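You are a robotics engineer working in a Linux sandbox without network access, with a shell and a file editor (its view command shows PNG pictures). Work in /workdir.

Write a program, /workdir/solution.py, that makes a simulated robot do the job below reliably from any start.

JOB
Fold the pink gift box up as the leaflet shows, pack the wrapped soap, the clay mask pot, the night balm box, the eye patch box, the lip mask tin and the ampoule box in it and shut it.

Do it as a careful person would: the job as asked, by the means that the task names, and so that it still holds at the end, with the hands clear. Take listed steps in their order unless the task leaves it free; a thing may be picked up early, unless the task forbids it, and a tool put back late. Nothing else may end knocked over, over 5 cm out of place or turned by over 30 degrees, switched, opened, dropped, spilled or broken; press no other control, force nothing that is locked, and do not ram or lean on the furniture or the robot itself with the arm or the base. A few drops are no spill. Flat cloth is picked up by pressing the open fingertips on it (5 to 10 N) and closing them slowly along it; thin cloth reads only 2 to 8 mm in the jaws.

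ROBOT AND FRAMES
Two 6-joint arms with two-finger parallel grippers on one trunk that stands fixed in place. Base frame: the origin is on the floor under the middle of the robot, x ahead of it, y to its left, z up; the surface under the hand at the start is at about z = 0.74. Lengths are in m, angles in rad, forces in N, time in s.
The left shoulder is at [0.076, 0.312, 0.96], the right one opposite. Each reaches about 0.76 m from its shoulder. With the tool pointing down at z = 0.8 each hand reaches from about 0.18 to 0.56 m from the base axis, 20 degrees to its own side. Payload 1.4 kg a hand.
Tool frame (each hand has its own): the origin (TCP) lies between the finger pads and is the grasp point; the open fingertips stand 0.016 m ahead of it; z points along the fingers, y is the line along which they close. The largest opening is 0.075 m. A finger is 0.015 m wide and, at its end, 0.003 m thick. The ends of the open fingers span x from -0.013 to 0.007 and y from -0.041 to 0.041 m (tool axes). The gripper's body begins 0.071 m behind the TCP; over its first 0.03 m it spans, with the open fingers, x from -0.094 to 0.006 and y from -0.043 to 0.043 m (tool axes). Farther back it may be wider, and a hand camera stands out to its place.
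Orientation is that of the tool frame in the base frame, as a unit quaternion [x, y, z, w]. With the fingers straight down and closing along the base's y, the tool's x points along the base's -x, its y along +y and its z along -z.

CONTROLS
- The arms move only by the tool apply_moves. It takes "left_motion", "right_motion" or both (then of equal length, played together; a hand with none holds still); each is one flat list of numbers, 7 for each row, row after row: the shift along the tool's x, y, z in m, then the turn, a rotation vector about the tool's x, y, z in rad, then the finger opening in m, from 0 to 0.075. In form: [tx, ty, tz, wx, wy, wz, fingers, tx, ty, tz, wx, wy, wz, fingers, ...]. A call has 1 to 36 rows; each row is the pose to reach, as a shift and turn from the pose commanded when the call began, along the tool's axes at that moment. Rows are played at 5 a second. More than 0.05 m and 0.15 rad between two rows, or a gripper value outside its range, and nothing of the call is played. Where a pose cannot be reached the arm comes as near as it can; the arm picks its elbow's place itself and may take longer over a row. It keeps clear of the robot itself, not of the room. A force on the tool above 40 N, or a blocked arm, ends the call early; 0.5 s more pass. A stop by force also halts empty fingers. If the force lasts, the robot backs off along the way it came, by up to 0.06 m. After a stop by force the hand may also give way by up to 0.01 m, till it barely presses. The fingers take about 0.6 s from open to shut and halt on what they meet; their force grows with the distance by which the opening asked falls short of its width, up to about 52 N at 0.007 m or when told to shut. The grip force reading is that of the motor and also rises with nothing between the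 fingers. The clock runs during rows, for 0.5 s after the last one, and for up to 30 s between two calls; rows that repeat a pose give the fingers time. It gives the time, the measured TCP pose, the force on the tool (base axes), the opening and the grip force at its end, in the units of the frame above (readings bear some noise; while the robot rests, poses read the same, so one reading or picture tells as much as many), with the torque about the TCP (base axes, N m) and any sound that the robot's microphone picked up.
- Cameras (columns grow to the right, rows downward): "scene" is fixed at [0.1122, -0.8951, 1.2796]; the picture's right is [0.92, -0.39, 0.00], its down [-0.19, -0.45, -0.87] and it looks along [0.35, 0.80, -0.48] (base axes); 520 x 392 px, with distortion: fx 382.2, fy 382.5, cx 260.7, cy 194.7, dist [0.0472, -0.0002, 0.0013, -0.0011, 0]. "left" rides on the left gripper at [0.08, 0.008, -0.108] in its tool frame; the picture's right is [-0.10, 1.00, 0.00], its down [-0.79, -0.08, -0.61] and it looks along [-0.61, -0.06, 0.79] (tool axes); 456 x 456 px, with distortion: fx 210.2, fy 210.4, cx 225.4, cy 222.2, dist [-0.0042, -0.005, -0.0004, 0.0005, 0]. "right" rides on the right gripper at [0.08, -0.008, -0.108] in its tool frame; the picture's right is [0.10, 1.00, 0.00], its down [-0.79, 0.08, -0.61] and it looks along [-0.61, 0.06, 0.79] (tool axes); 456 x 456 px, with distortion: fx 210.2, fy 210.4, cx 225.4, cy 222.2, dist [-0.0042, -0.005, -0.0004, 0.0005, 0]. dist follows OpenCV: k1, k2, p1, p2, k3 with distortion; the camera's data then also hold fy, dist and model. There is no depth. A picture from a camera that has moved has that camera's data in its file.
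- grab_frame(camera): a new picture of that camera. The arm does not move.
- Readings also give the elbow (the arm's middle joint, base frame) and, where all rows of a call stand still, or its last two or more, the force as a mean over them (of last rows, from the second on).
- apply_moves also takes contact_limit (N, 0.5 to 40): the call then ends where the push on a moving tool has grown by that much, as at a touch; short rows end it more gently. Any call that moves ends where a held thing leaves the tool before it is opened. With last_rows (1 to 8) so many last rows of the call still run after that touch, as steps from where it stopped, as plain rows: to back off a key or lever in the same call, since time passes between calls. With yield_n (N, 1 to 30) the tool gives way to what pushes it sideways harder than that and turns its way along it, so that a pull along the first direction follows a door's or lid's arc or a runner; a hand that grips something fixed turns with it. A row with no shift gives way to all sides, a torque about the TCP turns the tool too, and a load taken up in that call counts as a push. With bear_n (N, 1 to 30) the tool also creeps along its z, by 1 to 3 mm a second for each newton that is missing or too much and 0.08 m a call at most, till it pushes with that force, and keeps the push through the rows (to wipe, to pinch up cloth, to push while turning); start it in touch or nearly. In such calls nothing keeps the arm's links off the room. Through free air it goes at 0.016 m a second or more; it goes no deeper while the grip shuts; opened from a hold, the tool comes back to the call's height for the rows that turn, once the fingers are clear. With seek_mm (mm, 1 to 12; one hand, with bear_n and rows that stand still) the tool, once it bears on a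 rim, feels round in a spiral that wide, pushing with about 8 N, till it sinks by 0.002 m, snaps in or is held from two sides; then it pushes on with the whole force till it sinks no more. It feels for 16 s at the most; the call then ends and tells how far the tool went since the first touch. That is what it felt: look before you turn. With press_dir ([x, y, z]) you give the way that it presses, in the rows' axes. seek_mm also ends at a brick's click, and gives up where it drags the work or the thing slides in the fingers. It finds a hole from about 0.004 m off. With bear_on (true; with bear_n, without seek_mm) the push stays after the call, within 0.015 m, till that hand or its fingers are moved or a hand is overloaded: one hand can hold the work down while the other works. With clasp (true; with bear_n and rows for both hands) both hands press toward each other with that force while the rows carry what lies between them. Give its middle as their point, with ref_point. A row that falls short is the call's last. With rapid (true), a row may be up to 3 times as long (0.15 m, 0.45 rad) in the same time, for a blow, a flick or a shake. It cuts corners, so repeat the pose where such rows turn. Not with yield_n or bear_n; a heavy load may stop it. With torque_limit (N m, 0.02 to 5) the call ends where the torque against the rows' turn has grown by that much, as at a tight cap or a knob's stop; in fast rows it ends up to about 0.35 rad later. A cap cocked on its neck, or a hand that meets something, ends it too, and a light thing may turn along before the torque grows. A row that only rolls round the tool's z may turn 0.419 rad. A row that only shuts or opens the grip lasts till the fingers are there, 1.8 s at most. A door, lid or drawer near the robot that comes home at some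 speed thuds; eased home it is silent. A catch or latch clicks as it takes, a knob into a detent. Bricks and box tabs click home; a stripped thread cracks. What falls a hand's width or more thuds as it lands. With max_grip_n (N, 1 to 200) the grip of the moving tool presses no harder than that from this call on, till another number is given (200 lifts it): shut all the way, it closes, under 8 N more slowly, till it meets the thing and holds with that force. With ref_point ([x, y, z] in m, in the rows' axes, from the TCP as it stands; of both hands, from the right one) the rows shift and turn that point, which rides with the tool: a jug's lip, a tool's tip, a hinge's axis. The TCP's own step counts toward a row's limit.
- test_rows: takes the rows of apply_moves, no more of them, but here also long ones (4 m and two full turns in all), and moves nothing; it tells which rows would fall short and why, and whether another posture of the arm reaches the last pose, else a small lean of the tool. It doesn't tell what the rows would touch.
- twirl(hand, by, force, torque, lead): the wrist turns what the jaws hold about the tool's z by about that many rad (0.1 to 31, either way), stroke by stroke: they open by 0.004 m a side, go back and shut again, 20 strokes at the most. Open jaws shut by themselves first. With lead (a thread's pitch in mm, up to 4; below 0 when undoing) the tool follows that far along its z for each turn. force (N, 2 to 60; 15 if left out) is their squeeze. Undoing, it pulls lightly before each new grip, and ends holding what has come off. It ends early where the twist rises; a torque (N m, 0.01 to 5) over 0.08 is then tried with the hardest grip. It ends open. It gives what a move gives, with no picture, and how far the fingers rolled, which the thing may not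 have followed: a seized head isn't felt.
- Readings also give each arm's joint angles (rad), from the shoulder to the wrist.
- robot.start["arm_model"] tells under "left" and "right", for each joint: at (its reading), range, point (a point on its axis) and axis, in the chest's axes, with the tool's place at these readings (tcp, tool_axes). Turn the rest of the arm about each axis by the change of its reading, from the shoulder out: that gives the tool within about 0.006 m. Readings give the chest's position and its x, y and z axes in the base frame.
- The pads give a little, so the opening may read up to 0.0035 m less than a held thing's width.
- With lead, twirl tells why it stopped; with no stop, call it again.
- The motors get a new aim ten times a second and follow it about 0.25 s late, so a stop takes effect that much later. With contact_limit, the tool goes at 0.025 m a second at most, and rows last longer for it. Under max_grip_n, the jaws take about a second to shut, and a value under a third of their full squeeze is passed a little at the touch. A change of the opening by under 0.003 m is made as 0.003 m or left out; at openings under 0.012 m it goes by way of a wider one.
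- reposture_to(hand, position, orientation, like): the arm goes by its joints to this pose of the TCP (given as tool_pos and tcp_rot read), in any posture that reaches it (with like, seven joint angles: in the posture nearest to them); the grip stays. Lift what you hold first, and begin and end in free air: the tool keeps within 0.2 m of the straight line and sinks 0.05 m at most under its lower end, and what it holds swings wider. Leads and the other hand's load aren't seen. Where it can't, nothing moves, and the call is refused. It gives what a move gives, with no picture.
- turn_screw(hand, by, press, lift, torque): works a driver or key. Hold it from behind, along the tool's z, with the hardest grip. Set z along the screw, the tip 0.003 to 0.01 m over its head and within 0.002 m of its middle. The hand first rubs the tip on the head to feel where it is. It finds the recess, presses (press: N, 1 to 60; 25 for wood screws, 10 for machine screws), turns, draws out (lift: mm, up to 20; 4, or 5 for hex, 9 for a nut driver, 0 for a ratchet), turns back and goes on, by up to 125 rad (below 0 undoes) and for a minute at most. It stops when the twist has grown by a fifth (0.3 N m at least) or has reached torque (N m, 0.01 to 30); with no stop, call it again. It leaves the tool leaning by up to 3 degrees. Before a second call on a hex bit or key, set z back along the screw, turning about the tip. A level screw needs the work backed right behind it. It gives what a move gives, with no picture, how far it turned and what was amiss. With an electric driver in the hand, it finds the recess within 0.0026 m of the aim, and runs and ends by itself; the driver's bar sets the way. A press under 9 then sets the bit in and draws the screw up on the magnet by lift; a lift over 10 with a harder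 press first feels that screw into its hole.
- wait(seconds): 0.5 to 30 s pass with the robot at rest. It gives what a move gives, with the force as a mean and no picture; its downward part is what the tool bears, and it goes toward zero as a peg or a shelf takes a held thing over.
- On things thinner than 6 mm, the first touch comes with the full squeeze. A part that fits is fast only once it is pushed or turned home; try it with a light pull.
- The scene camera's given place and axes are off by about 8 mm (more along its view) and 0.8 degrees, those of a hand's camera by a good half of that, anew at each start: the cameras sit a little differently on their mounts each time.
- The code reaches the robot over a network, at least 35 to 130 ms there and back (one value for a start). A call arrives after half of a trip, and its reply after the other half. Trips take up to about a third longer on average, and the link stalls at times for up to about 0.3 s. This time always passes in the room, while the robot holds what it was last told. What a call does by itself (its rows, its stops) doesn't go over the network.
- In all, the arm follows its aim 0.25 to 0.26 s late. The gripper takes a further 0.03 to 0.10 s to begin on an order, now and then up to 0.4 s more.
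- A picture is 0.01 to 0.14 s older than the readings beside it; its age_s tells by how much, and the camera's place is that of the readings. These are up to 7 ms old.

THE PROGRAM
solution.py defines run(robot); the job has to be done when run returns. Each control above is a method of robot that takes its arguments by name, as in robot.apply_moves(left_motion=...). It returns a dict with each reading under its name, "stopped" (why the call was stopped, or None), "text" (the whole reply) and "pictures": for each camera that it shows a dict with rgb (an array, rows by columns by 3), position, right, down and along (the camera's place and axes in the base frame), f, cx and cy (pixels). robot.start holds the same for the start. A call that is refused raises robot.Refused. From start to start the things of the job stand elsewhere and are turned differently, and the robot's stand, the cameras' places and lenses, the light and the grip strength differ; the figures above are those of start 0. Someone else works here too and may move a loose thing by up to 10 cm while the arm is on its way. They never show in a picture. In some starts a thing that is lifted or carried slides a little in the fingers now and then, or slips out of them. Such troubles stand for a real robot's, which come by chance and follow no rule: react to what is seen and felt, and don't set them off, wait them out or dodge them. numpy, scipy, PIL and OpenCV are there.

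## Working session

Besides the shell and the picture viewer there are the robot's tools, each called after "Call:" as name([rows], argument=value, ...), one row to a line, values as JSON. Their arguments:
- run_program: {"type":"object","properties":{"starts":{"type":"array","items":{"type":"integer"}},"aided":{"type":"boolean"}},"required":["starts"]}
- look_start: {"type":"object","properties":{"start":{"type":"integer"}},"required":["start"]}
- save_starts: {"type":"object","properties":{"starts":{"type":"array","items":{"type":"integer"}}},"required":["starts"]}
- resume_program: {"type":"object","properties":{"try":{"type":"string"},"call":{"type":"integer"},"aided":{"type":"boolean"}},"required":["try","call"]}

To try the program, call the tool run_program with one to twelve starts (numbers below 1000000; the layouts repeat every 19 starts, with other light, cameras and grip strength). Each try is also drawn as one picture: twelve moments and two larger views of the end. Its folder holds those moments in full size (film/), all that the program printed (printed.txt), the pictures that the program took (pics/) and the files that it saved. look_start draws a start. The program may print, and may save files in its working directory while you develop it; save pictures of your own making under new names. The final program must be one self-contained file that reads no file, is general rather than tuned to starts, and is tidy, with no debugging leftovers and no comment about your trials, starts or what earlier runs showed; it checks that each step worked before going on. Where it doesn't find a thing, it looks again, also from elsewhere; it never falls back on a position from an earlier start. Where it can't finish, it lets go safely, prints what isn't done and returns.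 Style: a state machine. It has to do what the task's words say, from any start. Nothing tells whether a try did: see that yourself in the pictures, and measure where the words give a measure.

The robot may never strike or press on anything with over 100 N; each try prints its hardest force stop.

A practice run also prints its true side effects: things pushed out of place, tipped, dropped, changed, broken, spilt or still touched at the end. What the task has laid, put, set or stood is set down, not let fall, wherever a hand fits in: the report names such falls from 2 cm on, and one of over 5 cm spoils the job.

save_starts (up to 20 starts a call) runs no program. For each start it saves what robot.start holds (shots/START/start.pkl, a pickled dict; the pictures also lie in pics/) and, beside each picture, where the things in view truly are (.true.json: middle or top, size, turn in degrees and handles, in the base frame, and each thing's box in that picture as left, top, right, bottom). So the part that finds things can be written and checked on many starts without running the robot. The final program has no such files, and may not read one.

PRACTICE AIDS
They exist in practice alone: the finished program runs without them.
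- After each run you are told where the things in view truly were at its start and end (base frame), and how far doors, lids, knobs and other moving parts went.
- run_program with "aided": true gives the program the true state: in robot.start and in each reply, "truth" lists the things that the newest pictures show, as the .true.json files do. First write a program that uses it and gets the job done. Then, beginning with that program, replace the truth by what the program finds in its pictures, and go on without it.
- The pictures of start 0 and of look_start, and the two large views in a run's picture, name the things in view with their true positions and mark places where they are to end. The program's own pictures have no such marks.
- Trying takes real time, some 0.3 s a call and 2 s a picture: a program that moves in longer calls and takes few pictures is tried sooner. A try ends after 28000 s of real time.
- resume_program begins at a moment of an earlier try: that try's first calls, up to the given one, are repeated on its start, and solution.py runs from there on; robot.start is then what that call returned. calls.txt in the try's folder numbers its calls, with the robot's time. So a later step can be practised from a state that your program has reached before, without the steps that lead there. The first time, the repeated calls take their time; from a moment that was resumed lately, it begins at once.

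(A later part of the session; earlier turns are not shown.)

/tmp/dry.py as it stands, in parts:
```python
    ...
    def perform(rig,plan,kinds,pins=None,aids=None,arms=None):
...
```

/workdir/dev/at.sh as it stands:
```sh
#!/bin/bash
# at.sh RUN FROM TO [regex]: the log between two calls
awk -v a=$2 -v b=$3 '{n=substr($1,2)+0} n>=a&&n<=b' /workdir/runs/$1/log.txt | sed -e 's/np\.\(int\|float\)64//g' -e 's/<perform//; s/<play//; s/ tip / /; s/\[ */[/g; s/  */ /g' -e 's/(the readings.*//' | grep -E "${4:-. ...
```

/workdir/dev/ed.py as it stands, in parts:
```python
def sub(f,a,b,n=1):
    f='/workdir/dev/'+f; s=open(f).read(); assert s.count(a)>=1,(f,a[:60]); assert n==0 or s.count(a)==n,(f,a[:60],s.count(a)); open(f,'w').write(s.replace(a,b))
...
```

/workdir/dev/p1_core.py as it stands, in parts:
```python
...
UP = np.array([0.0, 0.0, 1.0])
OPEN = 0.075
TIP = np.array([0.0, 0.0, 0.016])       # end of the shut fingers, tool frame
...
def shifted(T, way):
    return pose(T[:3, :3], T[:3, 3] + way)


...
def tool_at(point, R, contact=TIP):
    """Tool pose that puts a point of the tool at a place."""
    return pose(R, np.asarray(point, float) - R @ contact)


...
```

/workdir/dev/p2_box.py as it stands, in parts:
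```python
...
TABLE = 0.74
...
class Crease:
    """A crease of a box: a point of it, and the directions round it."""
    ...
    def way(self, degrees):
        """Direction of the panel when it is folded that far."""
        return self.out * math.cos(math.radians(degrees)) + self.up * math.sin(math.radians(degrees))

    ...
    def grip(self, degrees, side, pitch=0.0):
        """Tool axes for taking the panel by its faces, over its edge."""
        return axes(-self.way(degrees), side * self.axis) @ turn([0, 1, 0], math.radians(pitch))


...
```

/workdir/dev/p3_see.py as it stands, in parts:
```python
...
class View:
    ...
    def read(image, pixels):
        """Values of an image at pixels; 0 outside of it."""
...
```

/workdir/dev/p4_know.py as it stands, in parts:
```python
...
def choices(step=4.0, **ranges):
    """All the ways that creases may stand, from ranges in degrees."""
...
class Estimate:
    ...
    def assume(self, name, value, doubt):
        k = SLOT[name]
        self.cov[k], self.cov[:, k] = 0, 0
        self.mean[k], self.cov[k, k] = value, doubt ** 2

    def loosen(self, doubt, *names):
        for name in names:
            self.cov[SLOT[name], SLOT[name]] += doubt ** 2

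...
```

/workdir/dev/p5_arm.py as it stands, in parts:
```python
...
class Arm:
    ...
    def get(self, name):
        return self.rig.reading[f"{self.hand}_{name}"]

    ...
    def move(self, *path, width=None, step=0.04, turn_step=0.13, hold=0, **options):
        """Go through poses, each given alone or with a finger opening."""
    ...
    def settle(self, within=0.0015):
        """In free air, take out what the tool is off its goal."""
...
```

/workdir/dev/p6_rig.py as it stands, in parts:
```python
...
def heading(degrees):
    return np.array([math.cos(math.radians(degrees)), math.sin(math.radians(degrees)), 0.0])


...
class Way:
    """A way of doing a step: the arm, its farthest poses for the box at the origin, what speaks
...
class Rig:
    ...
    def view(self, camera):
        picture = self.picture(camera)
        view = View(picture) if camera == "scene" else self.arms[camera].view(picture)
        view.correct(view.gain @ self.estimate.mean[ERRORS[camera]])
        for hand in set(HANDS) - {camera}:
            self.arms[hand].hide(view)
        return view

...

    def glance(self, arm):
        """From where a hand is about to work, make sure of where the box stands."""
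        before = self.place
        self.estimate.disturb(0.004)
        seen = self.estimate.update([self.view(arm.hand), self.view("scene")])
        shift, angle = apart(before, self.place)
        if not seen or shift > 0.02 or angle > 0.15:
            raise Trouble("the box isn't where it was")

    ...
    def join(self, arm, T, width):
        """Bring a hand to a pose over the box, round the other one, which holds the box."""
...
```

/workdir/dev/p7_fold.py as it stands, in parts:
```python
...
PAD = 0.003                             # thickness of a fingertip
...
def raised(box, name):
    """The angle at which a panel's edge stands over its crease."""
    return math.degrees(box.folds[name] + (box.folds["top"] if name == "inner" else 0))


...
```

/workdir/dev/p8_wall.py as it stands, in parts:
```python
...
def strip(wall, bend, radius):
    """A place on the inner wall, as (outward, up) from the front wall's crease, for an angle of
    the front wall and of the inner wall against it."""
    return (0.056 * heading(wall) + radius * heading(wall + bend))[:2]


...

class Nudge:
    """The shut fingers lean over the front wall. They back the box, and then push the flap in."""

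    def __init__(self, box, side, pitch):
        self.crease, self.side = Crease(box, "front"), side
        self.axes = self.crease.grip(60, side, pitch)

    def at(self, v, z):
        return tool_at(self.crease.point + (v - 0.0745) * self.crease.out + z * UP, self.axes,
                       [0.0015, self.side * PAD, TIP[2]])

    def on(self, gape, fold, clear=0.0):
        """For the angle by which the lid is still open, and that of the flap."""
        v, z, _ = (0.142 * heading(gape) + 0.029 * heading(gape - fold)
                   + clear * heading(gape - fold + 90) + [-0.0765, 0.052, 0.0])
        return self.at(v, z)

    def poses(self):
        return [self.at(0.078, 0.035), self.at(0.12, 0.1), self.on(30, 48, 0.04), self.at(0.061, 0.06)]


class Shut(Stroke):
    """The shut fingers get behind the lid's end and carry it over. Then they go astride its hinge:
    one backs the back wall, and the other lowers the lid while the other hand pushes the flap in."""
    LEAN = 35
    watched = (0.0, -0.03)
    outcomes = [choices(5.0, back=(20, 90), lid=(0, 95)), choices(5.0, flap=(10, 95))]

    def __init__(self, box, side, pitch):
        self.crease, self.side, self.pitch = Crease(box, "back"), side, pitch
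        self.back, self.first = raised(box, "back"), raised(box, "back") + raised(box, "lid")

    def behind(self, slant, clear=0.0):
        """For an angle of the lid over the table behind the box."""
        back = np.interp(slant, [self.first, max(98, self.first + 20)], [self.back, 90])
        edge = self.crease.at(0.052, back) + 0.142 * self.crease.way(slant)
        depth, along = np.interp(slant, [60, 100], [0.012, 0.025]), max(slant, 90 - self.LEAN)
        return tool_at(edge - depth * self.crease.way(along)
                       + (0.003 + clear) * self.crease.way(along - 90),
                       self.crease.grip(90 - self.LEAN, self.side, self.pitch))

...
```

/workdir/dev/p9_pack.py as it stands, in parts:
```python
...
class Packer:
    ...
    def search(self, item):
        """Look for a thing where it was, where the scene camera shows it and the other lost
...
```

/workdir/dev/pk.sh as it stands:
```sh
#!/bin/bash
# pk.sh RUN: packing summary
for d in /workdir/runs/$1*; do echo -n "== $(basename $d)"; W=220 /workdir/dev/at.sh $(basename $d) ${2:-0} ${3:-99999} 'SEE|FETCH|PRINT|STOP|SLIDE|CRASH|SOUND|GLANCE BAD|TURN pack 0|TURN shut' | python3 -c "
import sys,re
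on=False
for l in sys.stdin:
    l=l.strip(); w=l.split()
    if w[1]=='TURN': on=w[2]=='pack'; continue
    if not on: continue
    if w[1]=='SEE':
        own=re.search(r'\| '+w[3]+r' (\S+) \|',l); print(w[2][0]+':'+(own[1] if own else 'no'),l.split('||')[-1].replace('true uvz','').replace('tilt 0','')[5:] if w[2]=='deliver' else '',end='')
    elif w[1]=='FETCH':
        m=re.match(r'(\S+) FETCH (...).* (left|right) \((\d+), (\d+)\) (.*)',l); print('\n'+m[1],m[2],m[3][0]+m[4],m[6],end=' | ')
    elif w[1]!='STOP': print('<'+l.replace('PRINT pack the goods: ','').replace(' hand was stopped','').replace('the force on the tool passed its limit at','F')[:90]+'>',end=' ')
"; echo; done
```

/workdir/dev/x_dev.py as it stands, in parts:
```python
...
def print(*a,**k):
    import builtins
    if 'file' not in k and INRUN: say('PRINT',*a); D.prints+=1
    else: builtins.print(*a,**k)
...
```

View /workdir/v/a.png

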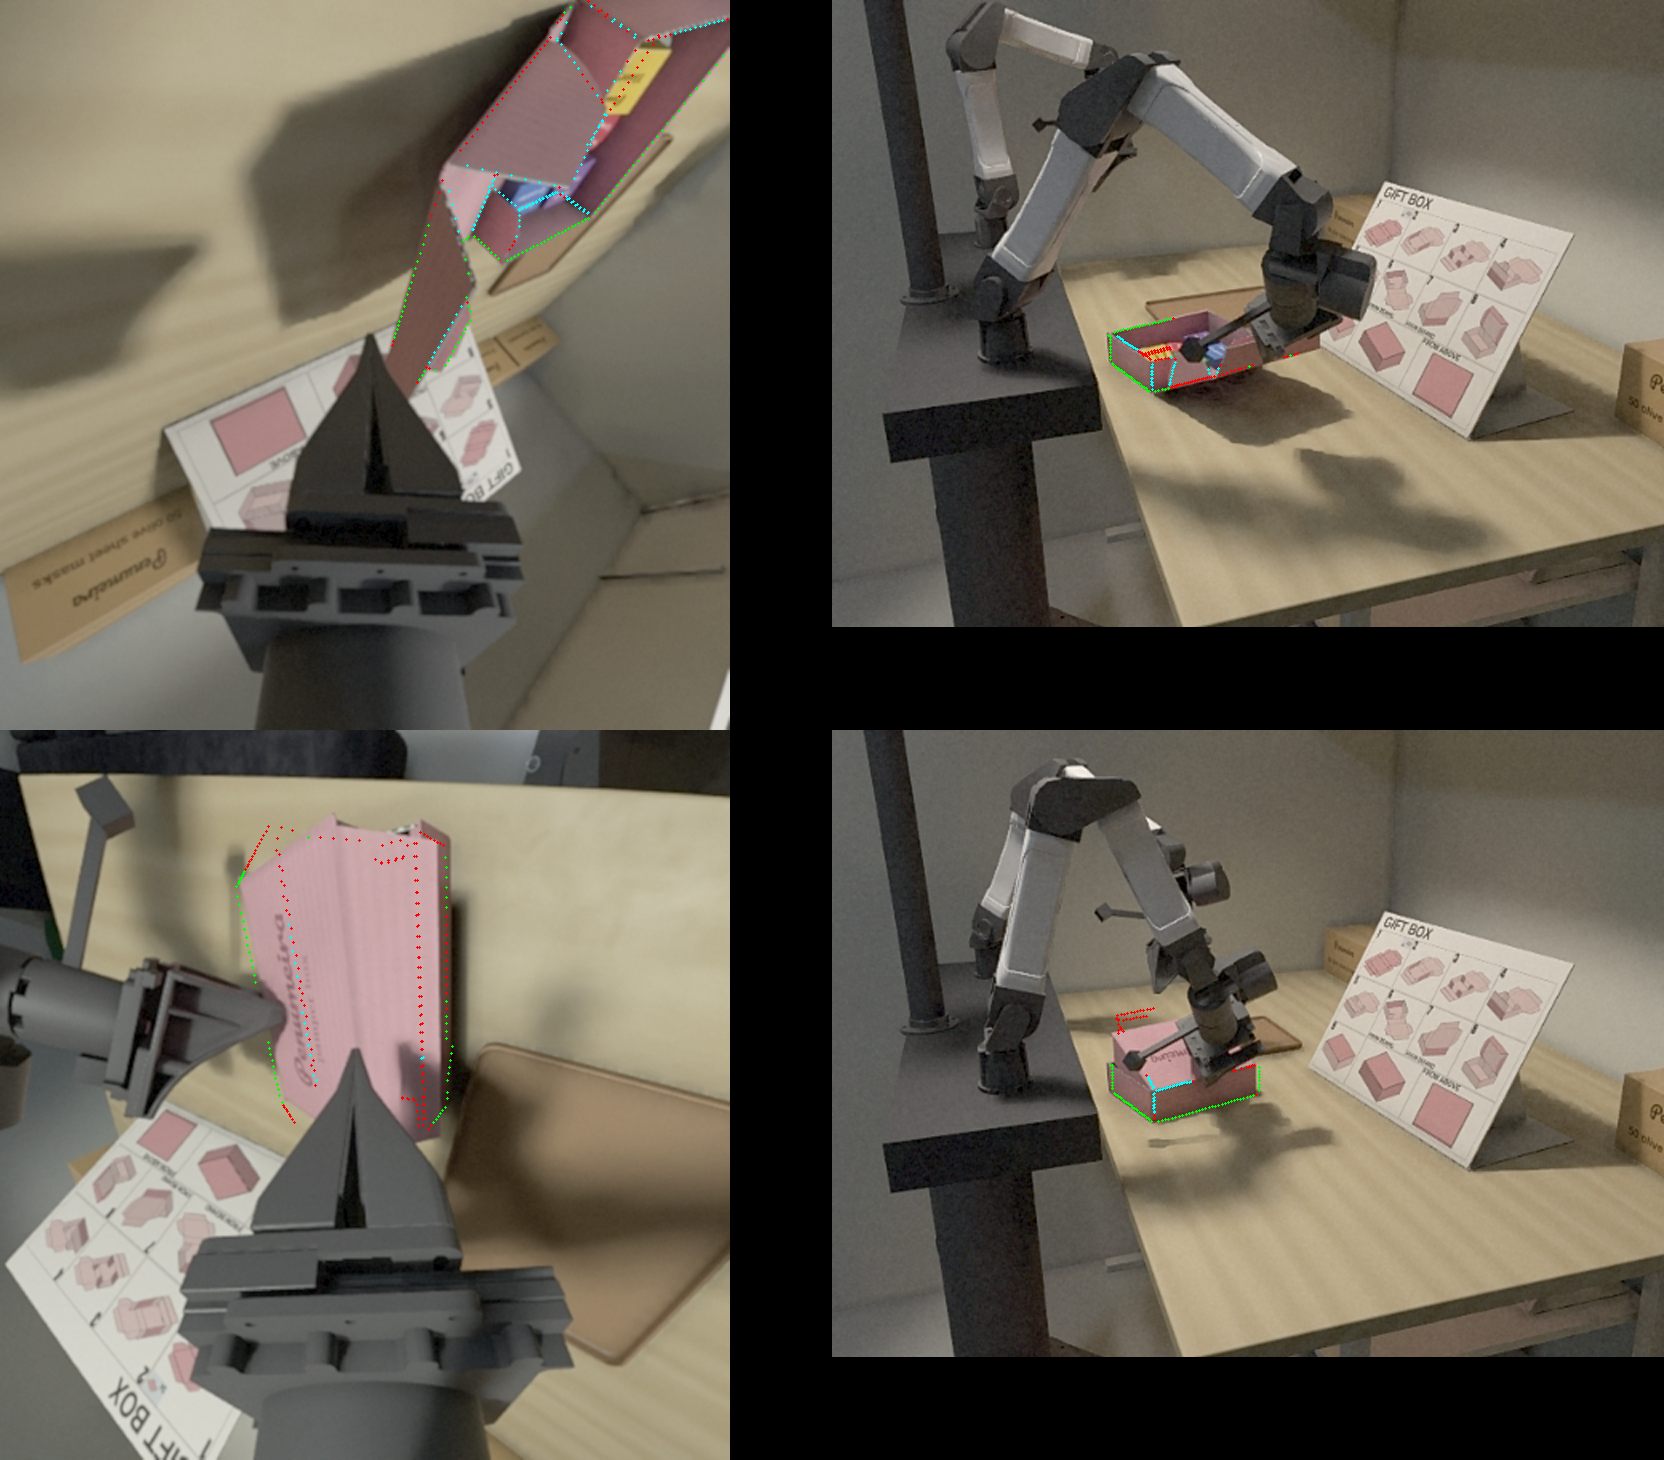

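```bash
cd /workdir; cp -r dev bak_077; cat dev/p5_arm.py | sed -n 1,215p; sed -n '/^class Crease/,$p' dev/p2_box.py
```

```text
# ---------------------------------------------------------------- the arms

STIFFNESS = np.array([180.0, 330.0, 160.0, 20.0, 10.0, 10.0])      # of the joints, N m per rad
FLEX = 0.00012                          # m per N that the links give, unseen by the motors
ELBOW_RANGE = (0.6, 2.78)
SLAB = 0.21                             # low down, the hands keep ahead of the robot's base plate
BULK = np.array([[0.08, 0.0, -0.108], [-0.04, 0.05, -0.085], [-0.04, -0.05, -0.085],
                 [-0.09, 0.0, -0.085], [-0.04, 0.0, -0.17]])        # camera, palm and wrist
RADII = np.array([50, 50, 54, 40, 40, 50, 35, 45, 22, 22, 40, 40, 35]) / 1000   # of an arm's balls
LIMBS = ([0, 2], [2, 5], [5, 6, 7], [6, 7, 12], [6, 10, 11])        # the balls that hang together
AROUND = np.array([unit(way) for way in itertools.product((-1, 0, 1), repeat=3) if any(way)])


def arms_apart(first, second):
    """The least gap between one arm's balls at some poses and the other's at some others.
    Axes of the second before that of its poses are kept."""
    between = cdist(second.reshape(-1, 3), first.reshape(-1, 3)) - np.tile(RADII, len(first))
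    return (between.min(1).reshape(second.shape[:-1]) - RADII).min((-2, -1))


def touches(poses, width, points, margin):
    """Whether a hand at any of some poses comes that near to any of some points."""
    poses = np.reshape(poses, (-1, 4, 4))
    x, y, z = np.moveaxis((points - poses[:, None, :3, 3]) @ poses[:, :3, :3], -1, 0)
    back, aside = TIP[2] - z, np.abs(y) - width / 2
    finger = ((back > -margin) & (x < 0.007 + margin) & (x > -0.004 - 0.9 * back - 1.3 * margin)
              & (x > -0.06 - margin) & (aside > -margin)
              & (aside < np.interp(back, [0, 0.03, 0.066], [0.003, 0.006, 0.021]) + margin))
    palm = ((np.abs(back - 0.11) < 0.03 + margin) & (np.abs(x + 0.04) < 0.055 + margin)
            & (np.abs(y) < 0.052 + margin))
    camera = np.hypot(np.hypot(x - np.clip(x, 0, 0.08), y), back - 0.124) < 0.035 + margin
    wrist = (back > 0.11) & (np.hypot(x + 0.035, y) < 0.042 + margin)
    return bool((finger | palm | camera | wrist).any())


def rows_through(stops, step, turn_step):
    """Poses with finger openings, in short steps from the first of some stops through the rest."""
    rows = []
    for (before, opening), (after, width) in itertools.pairwise(stops):
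        count = max(1, math.ceil(max(np.array(apart(before, after)) / [step, turn_step])))
        rows += [(blend(before, after, t), opening + t * (width - opening))
                 for t in np.arange(1, count + 1) / count]
    return rows


class Trouble(Exception):
    """A step can't be done as it was planned."""


class Halt(Trouble):
    """The robot didn't play a move to its end."""


class Slip(Halt):
    """What the fingers held has left them."""


class Arm:
    """Moves one hand along true tool poses."""

    def __init__(self, rig, hand):
        self.rig, self.hand = rig, hand
        self.kin = Kinematics(rig.robot.start, hand)
        self.aim = self.kin.home            # commanded pose, as the motors see it
        self.width = OPEN                   # commanded opening
        self.goal = self.kin.home           # true pose that was last asked for
        self.trim = np.zeros(3)             # makes up for the joints' friction and sag
        self.mounts = []                    # fits of how the camera sits on the hand
        self.laden = False                  # whether it carries one of the goods

    def get(self, name):
        return self.rig.reading[f"{self.hand}_{name}"]

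    def joints(self):
        return np.array(self.get("joint angles"))[Kinematics.JOINTS]

    def read_pose(self):
        return pose(Rotation.from_quat(self.get("tcp_rot")).as_matrix(), self.get("tool_pos"))

    def error(self, q):
        """Twist from the pose that the motors tell to the true one."""
        return self.rig.estimate.arm_error(self.hand, self.kin.jacobian(q))

    def tool(self):
        T = self.read_pose()
        return twisted(T, self.error(self.joints()), T[:3, 3])

    def view(self, picture):
        """A picture of this hand's camera, placed as well as the fingers in it tell."""
        tool, width = self.read_pose(), self.get("gripper_width")
        if len(self.mounts) < 16:
            self.mounts.append(fit_mount(picture, tool, width))
        best = sorted(self.mounts, key=lambda fit: -fit[1])[:len(self.mounts) // 2 + 1]
        view = View(picture, self.hand)
        seat = inverse(tool) @ view.pose
        view.pose = view.given = tool @ twisted(seat, np.median([twist for twist, _ in best], 0),
                                                seat[:3, 3])
        view.pivot, view.gain = tool[:3, 3], Estimate.arm_gain(self.kin.jacobian(self.joints()))
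        hide_fingers(view, tool, width)
        view.hide(carry(tool, [[0.007, y, z] for y in (-0.2, 0.2) for z in (-0.055, -0.13)]), 4)
        return view

    def hide(self, view):
        """Leave the arm out of a picture from elsewhere."""
        hide_fingers(view, self.tool(), self.get("gripper_width"))
        hulls = self.kin.balls(self.tool())[:, None] + 0.9 * RADII[:, None, None] * AROUND
        for limb in LIMBS:
            view.hide(hulls[limb].reshape(-1, 3), 1)

    def reaches(self, poses, spare=0.0):
        """Whether the arm can take a pose, or each of an array of them, with room to spare."""
        poses, error = np.asarray(poses), self.rig.estimate.mean[ERRORS[self.hand]]
        q = self.kin.solve(poses - pose(p=error[6:]) + np.eye(4)) - error[:6]
        low, high = self.kin.range.T
        bulk = poses[..., :3, :3] @ BULK.T + poses[..., :3, 3:]
        clear = (bulk[..., 0, :] > SLAB + spare) | (bulk[..., 2, :] > TABLE + 0.17)
        if self.rig.room:
            clear &= self.rig.room.spares(bulk.swapaxes(-1, -2))
        return ((np.minimum(q - low, high - q).min(-1) > 0.08 + 5 * spare) & clear.all(-1)
                & (q[..., 2] > ELBOW_RANGE[0] + 16 * spare) & (q[..., 2] < ELBOW_RANGE[1] - 6 * spare)
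                & (bulk[..., 2, :].min(-1) > TABLE + 0.035) & (poses[..., 0, 3] > SLAB - 0.03))

    def effort(self, poses):
        """How far the joints have to go to each pose."""
        return np.abs((self.kin.solve(poses) - self.joints()) * [2, 2, 2, 1, 1, 0.5]).sum(-1)

    def pressing(self, T, point, force):
        """The pose to ask for so that the tool stands at T while a force acts on it at a point."""
        q = self.kin.solve(T)
        give = self.kin.jacobian(q).T @ np.r_[force, np.cross(point - T[:3, 3], force)] / STIFFNESS
        return self.kin.forward(q - give) @ inverse(self.kin.forward(q)) @ T

    def touch(self, T, force=7.0):
        """Come down to about a pose, till the fingers stand on what is there."""
        self.move(shifted(T, 0.011 * UP), step=0.022, hold=1)
        self.settle()
        free = self.get("force")[2]
        for depth in np.arange(-0.001, 0.012, 0.002):
            self.move(shifted(T, -depth * UP), step=0.006)
            if self.get("force")[2] - free > force:
                break

    def feel(self, point, height):
        """A point of the hand stands on something that high: learn from it how the arm is off."""
        T, gain = self.tool(), Estimate.arm_gain(self.kin.jacobian(self.joints()))
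        point = carry(T, point)
        miss = height - point[2] - FLEX * (self.get("force")[2] - 2)
        if abs(miss) < 0.008:
            slopes = gain[2] + np.cross(point - T[:3, 3], UP) @ gain[3:]
            self.rig.estimate.learn(self.hand, slopes, miss, 0.001)
            self.goal = self.tool() @ inverse(T) @ self.goal

    def bear(self, T, point, force):
        """Come down to about a pose, and press with that force on a point under the fingers."""
        self.touch(T, 5.0)
        sunk = (self.tool()[2, 3] - T[2, 3]) * UP
        self.move(self.pressing(shifted(T, sunk), point + sunk, force * UP), step=0.005, hold=1)
        for _ in range(3):
            if self.keep(None, force):
                break
            self.move(hold=1)

    def keep(self, T, force):
        """While pressing down, trim the aim towards that force and towards the place of a pose.
        It tells whether the force was right already."""
        softness = (self.kin.jacobian(self.joints())[2] ** 2 / STIFFNESS).sum() + FLEX
        missing = force + 2 - self.get("force")[2]          # the joints' friction reads as 2 N
        self.trim = self.trim - UP * np.clip(0.4 * missing * softness, -0.003, 0.003)
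        if T is not None:
            miss = (T[:3, 3] - self.tool()[:3, 3]) * [1, 1, 0]
            self.trim = self.trim + np.clip(0.7 * miss, -0.008, 0.008)
        return abs(missing) < 4.5

    def move(self, *path, width=None, step=0.04, turn_step=0.13, hold=0, **options):
        """Go through poses, each given alone or with a finger opening."""
        self.width = self.width if width is None else width
        stops = [(self.aim, self.width)]
        for item in path or [self.goal]:
            self.goal, self.width = item if isinstance(item, tuple) else (item, self.width)
            stops.append((self.motor_pose(self.goal), self.width))
        rows = rows_through(stops, step, turn_step) + stops[-1:] * hold
        while rows:
            rows = self.play(rows[:36], options) + rows[36:]

    def motor_pose(self, T):
        return twisted(T, np.r_[self.trim, 0, 0, 0] - self.error(self.kin.solve(T)), T[:3, 3])

    def motion(self, rows):
        back, flat = inverse(self.aim), []
        for T, width in rows:
            D = back @ T
            flat += [*D[:3, 3], *rot_log(D[:3, :3]), min(max(width, 0.0), OPEN)]
        return {self.hand + "_motion": [float(x) for x in flat]}

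    def play(self, rows, options):
        """It gives the rows that are still to be played. The robot also stops where a panel gives
        way under the fingers, and that is no reason to give up."""
        self.rig.call("apply_moves", **self.motion(rows), **options)
        self.aim, other = rows[-1][0], self.other
        stopped = self.rig.reading["stopped"] or ""
        if "left the tool" in stopped and not self.laden:
            self.aim, other.aim = self.read_pose(), other.read_pose()
            other.move()
            rest = rows[int(re.search(r"\d+", stopped)[0]) - 1:] or rows[-1:]
            return rows_through([(self.aim, rest[0][1]), rest[0]], 0.02, 0.13) + rest[1:]
        if stopped or "out of reach" in self.rig.reading["text"]:
            for arm in (self, other) if stopped else [self]:
                arm.resume()
            kind = Slip if "left the tool" in stopped else Halt
            raise kind(f"the {self.hand} hand was stopped: {stopped or 'out of reach'}")
        return []

    def resume(self):
class Crease:
    """A crease of a box: a point of it, and the directions round it."""

    def __init__(self, box, name, along=0.0):
        panel = PANELS[name]
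        T = box.frames()[panel.parent]
        self.point, self.length = carry(T, panel.hinge + along * panel.axis), panel.length
        self.out, self.up, self.axis = T[:3, :3] @ panel.out, T[:3, 2], T[:3, :3] @ panel.axis

    def way(self, degrees):
        """Direction of the panel when it is folded that far."""
        return self.out * math.cos(math.radians(degrees)) + self.up * math.sin(math.radians(degrees))

    def at(self, radius, degrees):
        return self.point + radius * self.way(degrees)

    def grip(self, degrees, side, pitch=0.0):
        """Tool axes for taking the panel by its faces, over its edge."""
        return axes(-self.way(degrees), side * self.axis) @ turn([0, 1, 0], math.radians(pitch))


def first_hit(frames, origin, rays):
    """Number of the panel that each ray meets first, or -1."""
    nearest, hit = np.full(len(rays), np.inf), np.full(len(rays), -1)
    for k, (name, T) in enumerate(frames.items()):
        panel = PANELS[name]
        start, ways = carry(inverse(T), origin), rays @ T[:3, :3]
        depth = -start[2] / np.where(np.abs(ways[:, 2]) < 1e-9, 1e-9, ways[:, 2])
        inside = ((start + depth[:, None] * ways) @ panel.normals.T <= panel.limits).all(1)
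        inside &= (depth > 0) & (depth < nearest)
        nearest[inside], hit[inside] = depth[inside], k
    return hit
```

```bash
cd /workdir; cat > /tmp/ed1.py <<'E'
exec(open('/workdir/dev/ed.py').read())
s=open('/workdir/dev/p8_wall.py').read()
i=s.index('class Nudge:')
s=s[:i]+'''class Nudge:
    """The shut fingers lean over the front wall. They back the box, and then push the flap in."""

    def __init__(self, box, side, pitch):
        self.crease, self.side, self.pitch = Crease(box, "front"), side, pitch

    def at(self, v, z, slant=60):
        return tool_at(self.crease.point + (v - 0.0745) * self.crease.out + z * UP,
                       self.crease.grip(slant, self.side, self.pitch), [0.0015, self.side * PAD, TIP[2]])

    def on(self, gape, fold, clear=0.0):
        """For the angle by which the lid is still open, and that of the flap."""
        v, z, _ = (0.142 * heading(gape) + 0.029 * heading(gape - fold)
                   + clear * heading(gape - fold + 90) + [-0.0765, 0.052, 0.0])
        return self.at(v, z)

    def poses(self):
        return [self.at(0.078, 0.032, 46), self.at(0.115, 0.04, 46), self.at(0.125, 0.14),
                self.on(30, 45, 0.045), self.at(0.061, 0.06)]


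class Shut(Stroke):
    """The shut fingers get behind the lid's end and stand it up. Then they go down to its hinge and
    astride it: one backs the back wall, and the other lowers the lid while the other hand pushes
    the flap in."""
    LEAN, GAPE = 38, 30
    watched = (0.0, -0.03)
    outcomes = [choices(5.0, back=(0, 90), lid=(0, 95)), choices(5.0, flap=(10, 95))]

    def __init__(self, box, side, pitch):
        self.crease, self.side, self.pitch = Crease(box, "back"), side, pitch
        back, lid = raised(box, "back"), raised(box, "lid")
        self.stages = [(min(back + 0.87 * (slant - back - lid), 90), slant,
                        np.interp(slant, [60, 100], [0.012, 0.025]))
                       for slant in np.arange(back + lid, 108, 4) if back + lid < 90]
        back, slant, _ = self.stages[-1] if self.stages else (back, back + lid, None)
        lid, depth = slant - back, np.interp(back, [70, 88], [0.118, 0.097])
        self.stages += [(angle, angle + lid, depth) for angle in np.linspace(back, 90, 6)]
        self.stages += [(90, slant, 0.097) for slant in np.linspace(90 + lid, 178 - self.GAPE, 6)]

    def held(self, point, width):
        """With the front fingertip at a point."""
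        return tool_at(point, self.crease.grip(90 - self.LEAN, self.side, self.pitch),
                       [0.0015, self.side * width / 2, TIP[2]]), width

    def behind(self, back, slant, depth, clear=0.0):
        """For the angles of the back wall and of the lid over the table, that far from its end."""
        edge, along = self.crease.at(0.052, back), max(slant, 90 - self.LEAN)
        point = (edge + 0.142 * self.crease.way(slant) - depth * self.crease.way(along)
                 + (PAD + clear) * self.crease.way(along - 90))
        return self.held(point, np.clip(1.6 * (point[2] - TABLE - 0.015), 0, OPEN) * (depth > 0.05))

    def astride(self, gape, width=0.06):
        """For the angle by which the lid is still open."""
        return self.held(self.crease.point - 0.047 * self.crease.out
                         + (0.0528 + 0.047 * math.tan(math.radians(gape))) * UP, width)

    def hover(self):
        T, width = self.behind(*self.stages[0], 0.022)
        return shifted(T, -0.07 * T[:3, 2]), width

    def poses(self):
        rows = [self.hover(), self.behind(*self.stages[0], 0.022),
                *(self.behind(*stage) for stage in self.stages[:-11:3]),
                *(self.astride(gape) for gape in (55, self.GAPE, -10))]
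        return [T for T, _ in rows]

    def play(self, arm, aid):
        rig, other = arm.rig, arm.other
        backing, low, high, over, _ = Nudge(rig.box, *aid.kind).poses()
        rig.join(other, high, 0.0)
        other.move(low, shifted(backing, -0.012 * self.crease.out), step=0.02, hold=1)
        other.settle(0.002)
        other.move(backing, step=0.006)
        arm.move(self.behind(*self.stages[0], 0.022), step=0.025, hold=1)
        arm.settle(0.003)
        arm.move(*[self.behind(*stage) for stage in self.stages], step=0.015)
        arm.move(self.astride(self.GAPE), step=0.005, hold=1)
        other.move(low, high, over, step=0.025, hold=1)
        rig.estimate.assume("back", math.radians(89), 0.03)
        rig.estimate.assume("lid", math.radians(90 - self.GAPE), 0.1)
        lag = 0.0                       # by how much the lid stands higher than is asked for
        for _ in range(3):
            rig.estimate.loosen(0.05, "flap")
            with contextlib.suppress(Trouble):
                rig.glance(other, [choices(2.0, lid=(42, 78))])
            gape = 180 - raised(rig.box, "back") - raised(rig.box, "lid")
            shift = np.linalg.norm(Crease(rig.box, "back").point - self.crease.point)
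            if abs(gape - self.GAPE) < 3.5 and shift < 0.005:
                break
            self.crease, lag = Crease(rig.box, "back"), lag + 0.7 * (gape - self.GAPE)
            arm.move(self.astride(self.GAPE - lag), step=0.005, hold=1)
            gape = self.GAPE + 0.3 * (gape - self.GAPE)
        self.close(arm, Nudge(rig.box, *aid.kind), gape, lag)

    def close(self, arm, nudge, gape, lag):
        other, fold = arm.other, raised(arm.rig.box, "flap")
        other.move(nudge.on(gape, fold, 0.02), hold=1)
        other.settle()
        other.move(*[nudge.on(gape, angle) for angle in np.linspace(fold + 7, 97, 4)],
                   step=0.008, hold=1)
        other.settle()
        for gape, z in ((24, 0.079), (18, 0.068), (13, 0.06)):
            arm.move(self.astride(gape - lag))
            other.move(nudge.at(0.061, z), step=0.008, hold=1)
            other.settle(0.002)
        arm.move(self.astride(6 - lag), hold=1)
        other.move(nudge.at(0.09, 0.075), nudge.at(0.12, 0.1), step=0.015)
        free = arm.get("force")[2]
        for gape in range(0, -21, -5):
            arm.move(self.astride(gape - lag), step=0.004, hold=1)
            if arm.get("force")[2] > max(free, 3) + 6:
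                break
        arm.move(self.astride(0, 0.07), self.astride(55, 0.07), step=0.015)


def shut_lid(rig):
    kinds = {(side, pitch): 0.1 * abs(pitch) for side in (1, -1) for pitch in (0, -15, -28)}
    nudges = [Way(rig.left, Nudge(rig.model, side, pitch).poses(), 0.1 * abs(pitch),
                  kind=(side, pitch), beside=slice(-2, None))
              for side in (1, -1) for pitch in (0, 15, -15, 28, -28)]
    return perform(rig, Shut, kinds, aids=nudges, arms=[rig.right])
'''
open('/workdir/dev/p8_wall.py','w').write(s)
sub('p6_rig.py','''    def glance(self, arm):''','''    def glance(self, arm, groups=()):''')
sub('p6_rig.py','''self.view("scene")])
        shift, angle''','''self.view("scene")], groups)
        shift, angle''')
E
cat dev/ed.py; python3 /tmp/ed1.py; cat /tmp/dry.py
```

```text
def sub(f,a,b,n=1):
    f='/workdir/dev/'+f; s=open(f).read(); assert s.count(a)>=1,(f,a[:60]); assert n==0 or s.count(a)==n,(f,a[:60],s.count(a)); open(f,'w').write(s.replace(a,b))
def between(f,a,b,new):
    f='/workdir/dev/'+f; s=open(f).read(); assert s.count(a)==1,(f,a,s.count(a)); i=s.index(a); j=s.index(b,i+1) if b else len(s); open(f,'w').write(s[:i]+new+s[j:])
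exec(open('/workdir/dev/lib.py').read())
PREP=pickle.load(open('/tmp/prep.pkl','rb'))
def dry(k):
    r=R_(); r.start=start(k); job=Job(r); rig=job.rig; E=rig.estimate; out=[]; t0=time.time()
    pic,T,b=PREP[k]; v=View(pic); v.pose=T; E.place(Box(*b),0.001); rig.room=Room(v,rig.box)
    def slide(goal): out.append('>%.0f,%.0f,%.0f'%(goal[0]*100,goal[1]*100,np.degrees(goal[2]))); E.mean[:3]=goal
    rig.slide=slide
    def setf(**f):
        for n,a in f.items(): E.mean[SLOT[n]]=np.radians(a)
    def perform(rig,plan,kinds,pins=None,aids=None,arms=None):
        t=time.time(); strokes={kind:plan(rig.model,*kind) for kind in kinds}
        ways=[Way(arm,s.poses(),kinds[kind],kind=kind,elbow=s.elbow) for kind,s in strokes.items() for arm in arms or rig.arms.values()]
        team=rig.station(ways,[g for g in (pins,aids) if g is not None],strokes[ways[0].kind].footing)
        s=strokes[ways[0].kind]; n=type(s).__name__; t=time.time()-t; slow='(%.0fs)'%t if t>8 else ''
        if not team: out.append('NO-'+n+slow); return False
        c=sum(w.cost for w in team); g=''
        if len(team)>1: g='/%.0f'%(1000*min(arms_apart(team[0].arm.kin.balls(rig.place@team[0].poses[h.beside]),h.arm.kin.balls(rig.place@h.poses[h.own])) for h in team[1:]))
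        out.append(n[:2]+(team[0].arm.hand[0] if arms is None else '')+'%.0f'%c+g+slow); name=list(s.outcomes[0][0])[0]
        f={'Claw':{name:20},'Scoop':{name:90},'Fork':{name:79},'Squeeze':{name:94},'Lift':dict(front=31,inner=66,top=6),'Tuck':dict(front=90,top=86,inner=94),'Pinch':{name:48 if name=='flap' else 70},'Clamp':{name:93},'Hoist':dict(back=22),'Shut':dict(back=88,lid=92)}[n]
        setf(**f); return True
    globals()['perform']=perform
    for _,state,most in Job.STATES[1:]:
        if state=='pack': continue
        try:
            while not getattr(job,state)(): pass
        except Trouble as e: out.append('TROUBLE'); break
        out.append('|')
    print(k,'%.0f,%.0f,%.0f'%(b[0]*100,b[1]*100,np.degrees(b[2])),' '.join(out),'%.0fs'%(time.time()-t0),flush=True)
for k in eval(sys.argv[1]): dry(k)
```

```bash
cd /workdir; python3 - <<'E'
import re,glob
for d in sorted(glob.glob('/workdir/runs/077*')):
    on=False;o=[]
    for l in open(d+'/log.txt'):
        if 'STROKE Hoist' in l and not on: on=True; o.append(l.split(']')[-1].strip())
        if on and 'TURN pack' in l: break
        if on and ' tip ' in l and ' r ' in l:
            a=re.search(r' nw=(\d+)',l);b=re.search(r' fw=(\d+)',l);c=re.search(r' back=(\d+)',l)
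            o.append(f"{a[1] if a else '-'}/{b[1] if b else '-'}")
    print(d[-7:],' '.join(o))
E
dev/pk.sh 077 2>&1 | cut -c1-260 | awk '!/can.t be brought/ || c++<3' | head -120
```

```text
_start0 ('near wing', 12, 82) 91/- 91/- 91/- 91/- 91/- 97/- 91/- 90/- 90/- 90/- 90/95
_start1 ('far wing', 0, 82) -/90 -/90 -/90 -/91 -/91 -/91 -/91 -/91 92/91
start10 ('far wing', 12, 82) 95/93 -/93 -/93 -/93 -/93 -/93 -/93 -/90 -/91 -/91 -/91 94/91
start11 ('far wing', 22, 72) -/91 -/91 -/91 -/91 -/93 -/91 -/92 -/92 -/92 94/92
start12 ('near wing', 12, 82) 94/- 94/- 94/- 94/- 94/- 98/- 93/- 92/- 92/- 92/- 92/93
start13 ('far wing', 12, 82) 94/93 -/93 -/93 -/93 -/93 -/94 -/92 -/92 -/92 -/92 94/92
_start2 ('far wing', 22, 82) -/94 -/94 -/94 -/94 -/94 -/94 -/92 -/92 -/92 -/92 95/92
_start3 ('near wing', 0, 82) 91/90 91/- 91/- 91/- 91/- 94/- 93/- 91/- 91/- 91/- 91/-
_start5 ('near wing', 0, 82) 96/92 96/- 96/- 96/- 97/- 91/- 88/- 89/- 89/- 89/-
_start6 ('far wing', 0, 82) 92/88 -/88 -/88 -/88 -/88 -/88 -/87 -/87 -/88 -/88 -/88 92/88
_start8 ('far wing', 22, 82) 94/93 -/93 -/93 -/93 -/93 -/94 -/90 -/92 -/92 -/92 94/92
_start9 ('near wing', 12, 82) 95/91 95/- 95/- 95/- 95/- 99/- 92/- 89/- 89/- 89/- 89/91
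== 077_start0s:no s:no s:no s:no s:no s:no s:no s:no s:no s:no s:-1,4 
#760 lip l20 w42 seat 0 32 0 2.3 | t:-1,3 t:-1,4 d:no  [-1 38 11] yaw 102 
#777 eye l0 w44 spot 0.30 0.14 0.0 | t:-1,-2,-1 t:-2,-3,-1 d:-4,3,-1  [-111 273 10] yaw 144 
#792 eye r0 w44 seat 54 -30 0 4.3 | t:2,0,-0 t:2,0,-1 d:-2,-5,1  [53 -25 12] yaw 89 
#813 cla r30 w46 seat -56 32 0 3.5 | t:2,4 t:9,8 d:-5,-2  [-50 22 13] yaw 170 
#834 wra l0 w42 spot 0.30 0.14 0.0 | t:-0,2,-1 t:-1,1,-2 d:-3,3,-1  [-121 272 11] yaw 146 
#848 wra r0 w42 seat -30 -36 0 1.7 | t:-1,2,-1 t:2,1,1 d:-2,1,1  [-31 -35 13] yaw 89 
#869 nig l30 w46 spot 0.32 0.04 0.0 | t:4,1,0 t:2,1,0 d:-4,1,-1  [-89 174 11] yaw 135 
#885 nig r10 w46 seat 56 32 0 4.1 | t:-1,-1,-2 t:-1,-1,-1 d:2,-1,1  [51 33 13] yaw 0 
#906 amp l30 w60 spot 0.32 0.16 0.0 | t:1,1,-1 t:2,0,-2 d:-4,4,1  [-98 297 9] yaw 166 
#921 amp r20 w60 seat 10 -30 0 4.8 | t:1,3,-2 t:2,3,-2 d:3,-1,-18  [8 -28 20] yaw 90 tilt 38
== 077_start1s:no s:no s:no s:no s:no s:-2,-4 s:-3,-7,-1 
#882 lip l10 w42 seat 0 32 0 1.1 | t:-2,-4 t:-2,-3 d:no  [0 38 11] yaw 129 <#899 SLIDE by -30 90 0 haul> 
#910 eye l10 w44 seat 54 -30 0 2.0 | t:-1,-6,-1 t:-2,-8,-2 d:1,-7,1  [54 -19 12] yaw 91 
#928 cla l0 w46 seat -56 32 0 4.0 | t:-2,-8 t:no d:-3,-3  [-55 34 13] yaw 146 
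#946 wra l10 w42 seat -56 -30 0 1.9 | t:0,-8,-1 
#949 wra l10 w42 seat -56 -30 0 3.1 | t:0,-10,0 t:-2,-10,-1 d:0,-6,1  [-56 -25 13] yaw 89 
#966 nig l37 w46 spot 0.56 0.36 0.0 | t:1,-5,1 t:3,-4,1 d:-0,-5,-3  [311 346 11] yaw 15 
#982 nig l0 w46 seat 56 36 0 3.0 | t:0,-9,0 t:0,-11,-2 d:-1,-5,-0  [55 35 13] yaw 1 
#1000 amp l30 w60 spot 0.56 0.36 0.0 | t:1,-6,-1 t:1,-6,-1 d:0,-5,1  [310 348 9] yaw 5 
#1015 amp l10 w34 seat 0 -30 0 0.5 | t:-1,-6,-1 t:-2,-7,-1 d:-1,-4,-1  [0 -24 11] yaw 90 
== 077_start10s:-3,3 
#874 lip l20 w42 seat 0 32 0 2.2 | t:1,3 t:3,4 d:no  [-1 39 11] yaw 173 
#892 eye r43 w56 spot 0.50 -0.36 0.0 | t:19,9,-2 t:no d:-1,-0,-1  [163 -215 10] yaw 179 
#912 eye r10 w56 seat 54 -30 0 4.5 | t:2,-3,1 t:1,-2,2 d:3,2,1  [58 -26 12] yaw 89 
#933 cla l20 w46 seat -56 32 0 4.0 | t:3,2 t:2,-1 d:2,2  [-55 29 13] yaw 135 
#953 wra l20 w42 seat -56 -30 0 5.8 | t:0,0,-1 t:0,-1,-1 d:-2,-11,-1  [-56 -27 13] yaw 91 
#970 amp l30 w60 seat 0 -30 0 3.8 | t:4,5,0 t:7,6,-1 d:5,-1,-1  [-6 -27 11] yaw 91 <#988 the night balm box can't be brought to the box> s:-4,1,-0 <#1001 the night balm box can't be brought to the box> s:-4,2,-0 <#1012 the night balm box can't be brought to th
== 077_start11s:no s:no s:no s:no s:no s:1,-1 
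#754 lip l20 w42 seat 0 32 0 3.0 | t:0,1 t:-1,3 d:4,-2  [-2 33 11] yaw 21 
#772 eye l0 w44 spot 0.30 0.14 0.0 | t:1,2,0 t:-1,3,0 d:-2,2,-2  [-259 155 10] yaw 171 
#787 eye r0 w44 seat 54 -30 0 5.1 | t:1,3,0 t:1,2,0 d:1,3,-2  [55 -31 12] yaw 90 
#808 cla r30 w46 seat -56 32 0 2.7 | t:no t:no s:-2,1 
#820 cla l10 w46 seat -56 32 0 4.0 | t:0,2 t:2,5 d:-1,-1  [-54 32 13] yaw 102 
#838 wra l0 w42 seat -56 -32 0 1.0 | t:1,4,-1 t:-1,3,-1 d:3,1,-0  [-57 -28 13] yaw 90 
#856 nig l30 w46 spot 0.32 0.00 0.0 | t:5,5,0 t:4,4,-2 d:0,2,1  [-168 40 11] yaw 161 
#875 nig r10 w46 seat 56 32 0 5.0 | t:1,4,0 t:1,4,1 d:2,0,0  [51 33 13] yaw 90 
#896 amp l20 w60 spot 0.30 0.14 0.0 | t:2,6,-0 t:1,6,1 d:no  [-258 145 9] yaw 171 
#913 amp r0 w34 seat 0 -30 0 0.0 | t:1,2,-1 t:1,3,-1 d:1,2,-1  [2 -31 11] yaw 90 
== 077_start12s:no s:no s:no s:no s:no s:no s:no s:no s:0,0 s:-9,-5,-1 
#843 lip l0 w42 seat 0 32 0 0.0 | t:-3,-1 t:-2,-1 d:1,-4  [-2 35 11] yaw 34 
#860 eye l0 w44 spot 0.32 0.12 0.0 | t:0,-1,-1 t:0,1,-1 d:-3,-0,-1  [-58 236 10] yaw 136 
#874 eye r0 w44 seat 54 -30 0 3.1 | t:4,0,-2 t:4,0,-2 d:-1,2,-1  [54 -30 12] yaw 90 
#894 cla l0 w46 seat -56 32 0 1.0 | t:0,-2 t:0,-2 <#901 the left: stopped in row 5 (left hand): the held thing left the tool; the commanded p> s:-5,-1 
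#916 cla l0 w46 seat -56 32 0 1.0 | t:-3,-2 t:-2,-1 d:1,-2  [-56 31 13] yaw 163 
#933 wra l20 w42 seat -56 -30 0 5.0 | t:-2,4,-1 t:-3,2,1 d:3,-9,0  [-54 -24 13] yaw 90 
#950 nig l20 w46 seat 56 32 0 4.0 | t:0,1,-1 t:1,4,-0 d:2,0,-1  [56 30 13] yaw 90 
#967 amp l30 w60 seat 0 -30 0 4.6 | t:-0,2,-3 t:-2,3,0 d:5,-1,-1  [-3 -28 11] yaw 90 
== 077_start13s:no s:1,5 
#756 lip l20 w42 seat 0 32 0 1.7 | t:1,4 t:3,3 d:7,1  [-4 31 11] yaw 114 
#773 eye r37 w44 spot 0.54 -0.20 0.0 | t:3,14,0 t:-1,14,86 
#782 eye r40 w56 spot 0.52 -0.24 0.0 | t:4,18,-1 
#785 eye r37 w44 spot 0.54 -0.20 0.0 | t:0,15,2 t:-1,16,2 d:4,1,-1  [168 7 10] yaw 109 
#800 eye r0 w44 seat 54 -30 0 3.0 | t:1,3,-1 t:1,4,-1 d:4,3,-1  [56 -21 12] yaw 91 
#817 cla l10 w46 seat -56 32 0 1.9 | t:no t:no s:no s:2,2 
#834 cla l10 w46 seat -56 32 0 1.8 | t:3,1 t:3,0 d:3,-2  [-53 36 13] yaw 75 
#852 wra l10 w42 seat -56 -30 0 2.1 | t:1,-2,-1 t:0,-2,-0 d:0,-7,-1  [-52 -26 13] yaw 91 <#870 SLIDE by 0 45 0 haul> <#880 SLIDE by 30 -45 -14 haul> <#890 the night balm box can't be brought to the box> s:-7,2,-2 <#900 SLIDE by -60 45 28 haul> 
#912 nig l20 w46 seat 56 34 0 4.0 | t:6,4,1 t:8,2,-0 d:3,1,-1  [54 29 13] yaw 89 
#932 amp l20 w60 seat 0 -30 0 5.3 | t:1,2,-1 t:1,4,-2 d:5,2,-1  [2 -31 11] yaw 90 
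== 077_start2s:no s:-3,9 s:no s:1,4,-3 
#705 lip l20 w42 seat 0 32 0 2.8 | t:-1,5 t:-2,0 d:5,3  [-6 33 11] yaw 163 <#724 SLIDE by -60 90 0 haul> 
#735 eye l0 w44 seat 54 -30 0 1.0 | t:0,4,1 t:-1,5,1 d:-1,6,-1  [54 -30 12] yaw 89 
#752 cla l0 w46 seat -56 32 0 1.0 | t:-2,6 t:-2,8 d:-1,3  [-55 35 13] yaw 29 
#768 wra l0 w42 seat -56 -30 0 1.0 | t:-1,3,-1 t:-1,1,-1 d:4,13,-1  [-53 -33 13] yaw 90 
#785 nig l30 w46 seat 56 32 0 4.5 | t:3,8,-1 t:3,7,-1 <#797 GLANCE BAD False 0.51 at 0.393 0.013 -30 err [-0.1 6.3 0.1] near 92/90? far 91/89 fro> <#803 the box isn't where it was> s:-6,7,-1 
#815 nig l20 w46 seat 56 32 0 2.0 | t:2,7,-1 t:4,8,0 d:4,4,-1  [57 30 13] yaw 90 
#834 amp l20 w60 seat 0 -30 0 3.3 | t:0,7,-1 t:0,6,-0 d:3,4,-2  [-1 -31 11] yaw 90 
== 077_start3s:no s:no s:no s:no s:no s:-3,4 
#1113 lip l0 w42 seat 0 32 0 1.0 | t:-3,3 t:-3,3 d:-1,5  [1 33 11] yaw 70 
#1130 eye r20 w56 seat 54 -30 0 5.0 | t:7,7,-2 t:11,7,-1 d:1,4,1  [46 -27 12] yaw 90 
#1152 cla r37 w46 seat -56 32 0 3.7 | t:11,7 t:12,7 d:-8,8  [-51 22 13] yaw 16 
#1172 wra l20 w42 seat -56 -34 0 5.9 | t:-1,6,-3 t:-1,2,0 d:-1,-8,-7  [-56 -26 24] yaw 90 tilt 22
#1192 nig l20 w46 seat 56 32 0 5.4 | t:-2,4,-1 t:-1,6,1 d:-1,4,-0  [56 31 13] yaw 89 
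#1209 amp l20 w34 seat 0 -30 0 4.0 | t:-1,4,-1 t:-2,1,-2 d:3,-3,1  [2 -22 11] yaw 90 
== 077_start5s:no s:-6,5 
#724 lip l0 w42 seat 0 32 0 0.0 | t:-4,1 t:-4,-1 d:-4,-1  [3 35 11] yaw 45 
#741 eye l20 w44 seat 54 -30 0 5.4 | t:-1,-3,-1 t:-1,-4,1 d:4,-9,2  [53 -22 12] yaw 89 
#758 cla l0 w46 seat -56 32 0 3.0 | t:-3,-1 t:-2,-1 d:-2,-2  [-54 34 13] yaw 110 
#775 wra l20 w42 seat -56 -30 0 5.2 | t:-1,4,-1 t:-3,3,1 d:-3,-6,-2  [-52 -29 13] yaw 90 
#794 nig l20 w46 spot 0.54 0.42 0.0 | t:-1,-1,-0 t:-1,-1,-0 d:-5,4,-2  [371 415 11] yaw 8 
#810 nig l0 w46 seat 56 34 0 3.0 | t:-2,-0,0 t:-1,-2,-3 d:-4,-3,-1  [52 30 13] yaw 90 <#829 SLIDE by -30 45 14 haul> 
#841 amp l20 w60 seat 0 -30 0 2.3 | t:0,2,-1 t:-1,3,-0 d:no  [4 -30 11] yaw 90 
== 077_start6s:no s:no s:no s:no s:-4,3 
#960 lip r0 w42 seat 0 32 0 1.7 | t:7,-0 t:6,-0 d:7,-4  [-2 39 11] yaw 82 
#980 eye l0 w44 spot 0.28 0.02 0.0 | t:0,1,-2 t:-1,-1,-2 d:2,2,-0  [-8 223 10] yaw 66 
#998 eye r0 w44 seat 54 -30 0 4.5 | t:2,0,-1 t:2,2,-0 d:4,-1,2  [54 -32 12] yaw 90 
#1019 cla r30 w46 seat -56 32 0 3.8 | t:9,6 t:11,11 d:-1,-0  [-51 16 13] yaw 164 
#1041 wra l0 w42 spot 0.42 -0.02 0.0 | t:-1,2,-2 t:-1,3,-1 d:1,-1,-2  [114 154 11] yaw 28 
#1055 wra r0 w42 seat -4 -30 0 1.9 | t:4,0,-0 t:4,2,-0 d:3,-5,-1  [-1 -27 13] yaw 91 <#1076 SLIDE by -30 45 14 haul> 
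#1088 nig l0 w46 seat 56 32 0 3.9 | t:1,3,-0 t:2,4,-2 d:0,-1,0  [59 32 13] yaw 2 
#1107 amp l20 w34 seat 0 -30 22 2.6 | t:0,-3,-2 t:0,-3,-2 d:11,-16,0  [1 -25 33] yaw 90 
== 077_start8s:no s:-2,6 
#818 lip l20 w42 seat 0 32 0 2.4 | t:-3,5 t:-2,5 d:4,-2  [-1 32 11] yaw 80 
#837 eye l0 w44 spot 0.40 0.14 0.0 | t:0,2,-0 t:-1,1,-0 d:-6,1,-1  [-197 30 10] yaw 85 
#854 eye r20 w44 seat 54 -30 0 5.3 | t:2,3,-1 t:4,4,-1 d:no  [54 -38 12] yaw 89 
#874 cla l20 w46 seat -62 32 0 4.0 | t:0,5 t:4,2 d:no  [-71 32 13] yaw 125 
#895 wra l30 w60 spot 0.54 0.50 0.0 | t:0,5,2 t:-1,4,0 d:-6,8,3  [-351 377 11] yaw 145 
#911 wra l0 w42 seat -56 -30 0 3.0 | t:-1,6,-3 t:-1,6,-2 d:-3,-7,-1  [-57 -31 13] yaw 90 
#929 nig l40 w46 spot 0.44 0.16 0.0 | t:1,6,0 t:no d:0,3,-1  [-187 71 11] yaw 74 
#950 nig r30 w46 seat 56 32 0 7.3 | t:5,3,-1 t:7,4,-1 d:6,4,-1  [53 25 13] yaw 89 <#971 the ampoule box can't be brought to the box> s:-6,2,-1 
#984 amp l40 w60 seat 0 -30 0 6.3 | t:0,4,-0 t:no d:6,-5,-2  [1 -28 11] yaw 89 
== 077_start9s:no s:no s:-1,-3 s:-1,-2,-1 
#687 lip l20 w42 seat 0 32 0 1.8 | t:-1,-1 t:-3,-2 d:no  [3 37 11] yaw 102 
#704 eye r30 w44 seat 54 -30 0 7.7 | t:3,7,1 t:1,12,1 d:no  [55 -41 12] yaw 91 
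#725 cla r30 w46 seat -56 32 0 2.7 | t:3,1 t:1,4 d:-2,-0  [-51 30 13] yaw 134 
#742 wra l20 w42 seat -56 -32 0 5.0 | t:0,-2,-2 t:0,-4,0 d:1,-7,0  [-55 -25 13] yaw 89 
#762 nig l30 w46 spot 0.32 0.10 0.0 | t:4,-2,-1 t:3,-2,-1 d:-2,0,-3  [-99 230 11] yaw 29 
#779 nig r10 w46 seat 56 32 0 5.2 | t:0,3,-3 t:-2,3,-1 d:3,1,-1  [58 33 13] yaw 91 
#799 amp l30 w60 spot 0.32 0.12 0.0 | t:4,1,-3 t:4,1,-1 d:-4,1,1  [-102 237 9] yaw 139 
#817 amp r0 w34 seat 0 -30 0 1.5 | t:-1,3,-0 t:1,2,-2 d:1,1,1  [3 -29 11] yaw 90 
```

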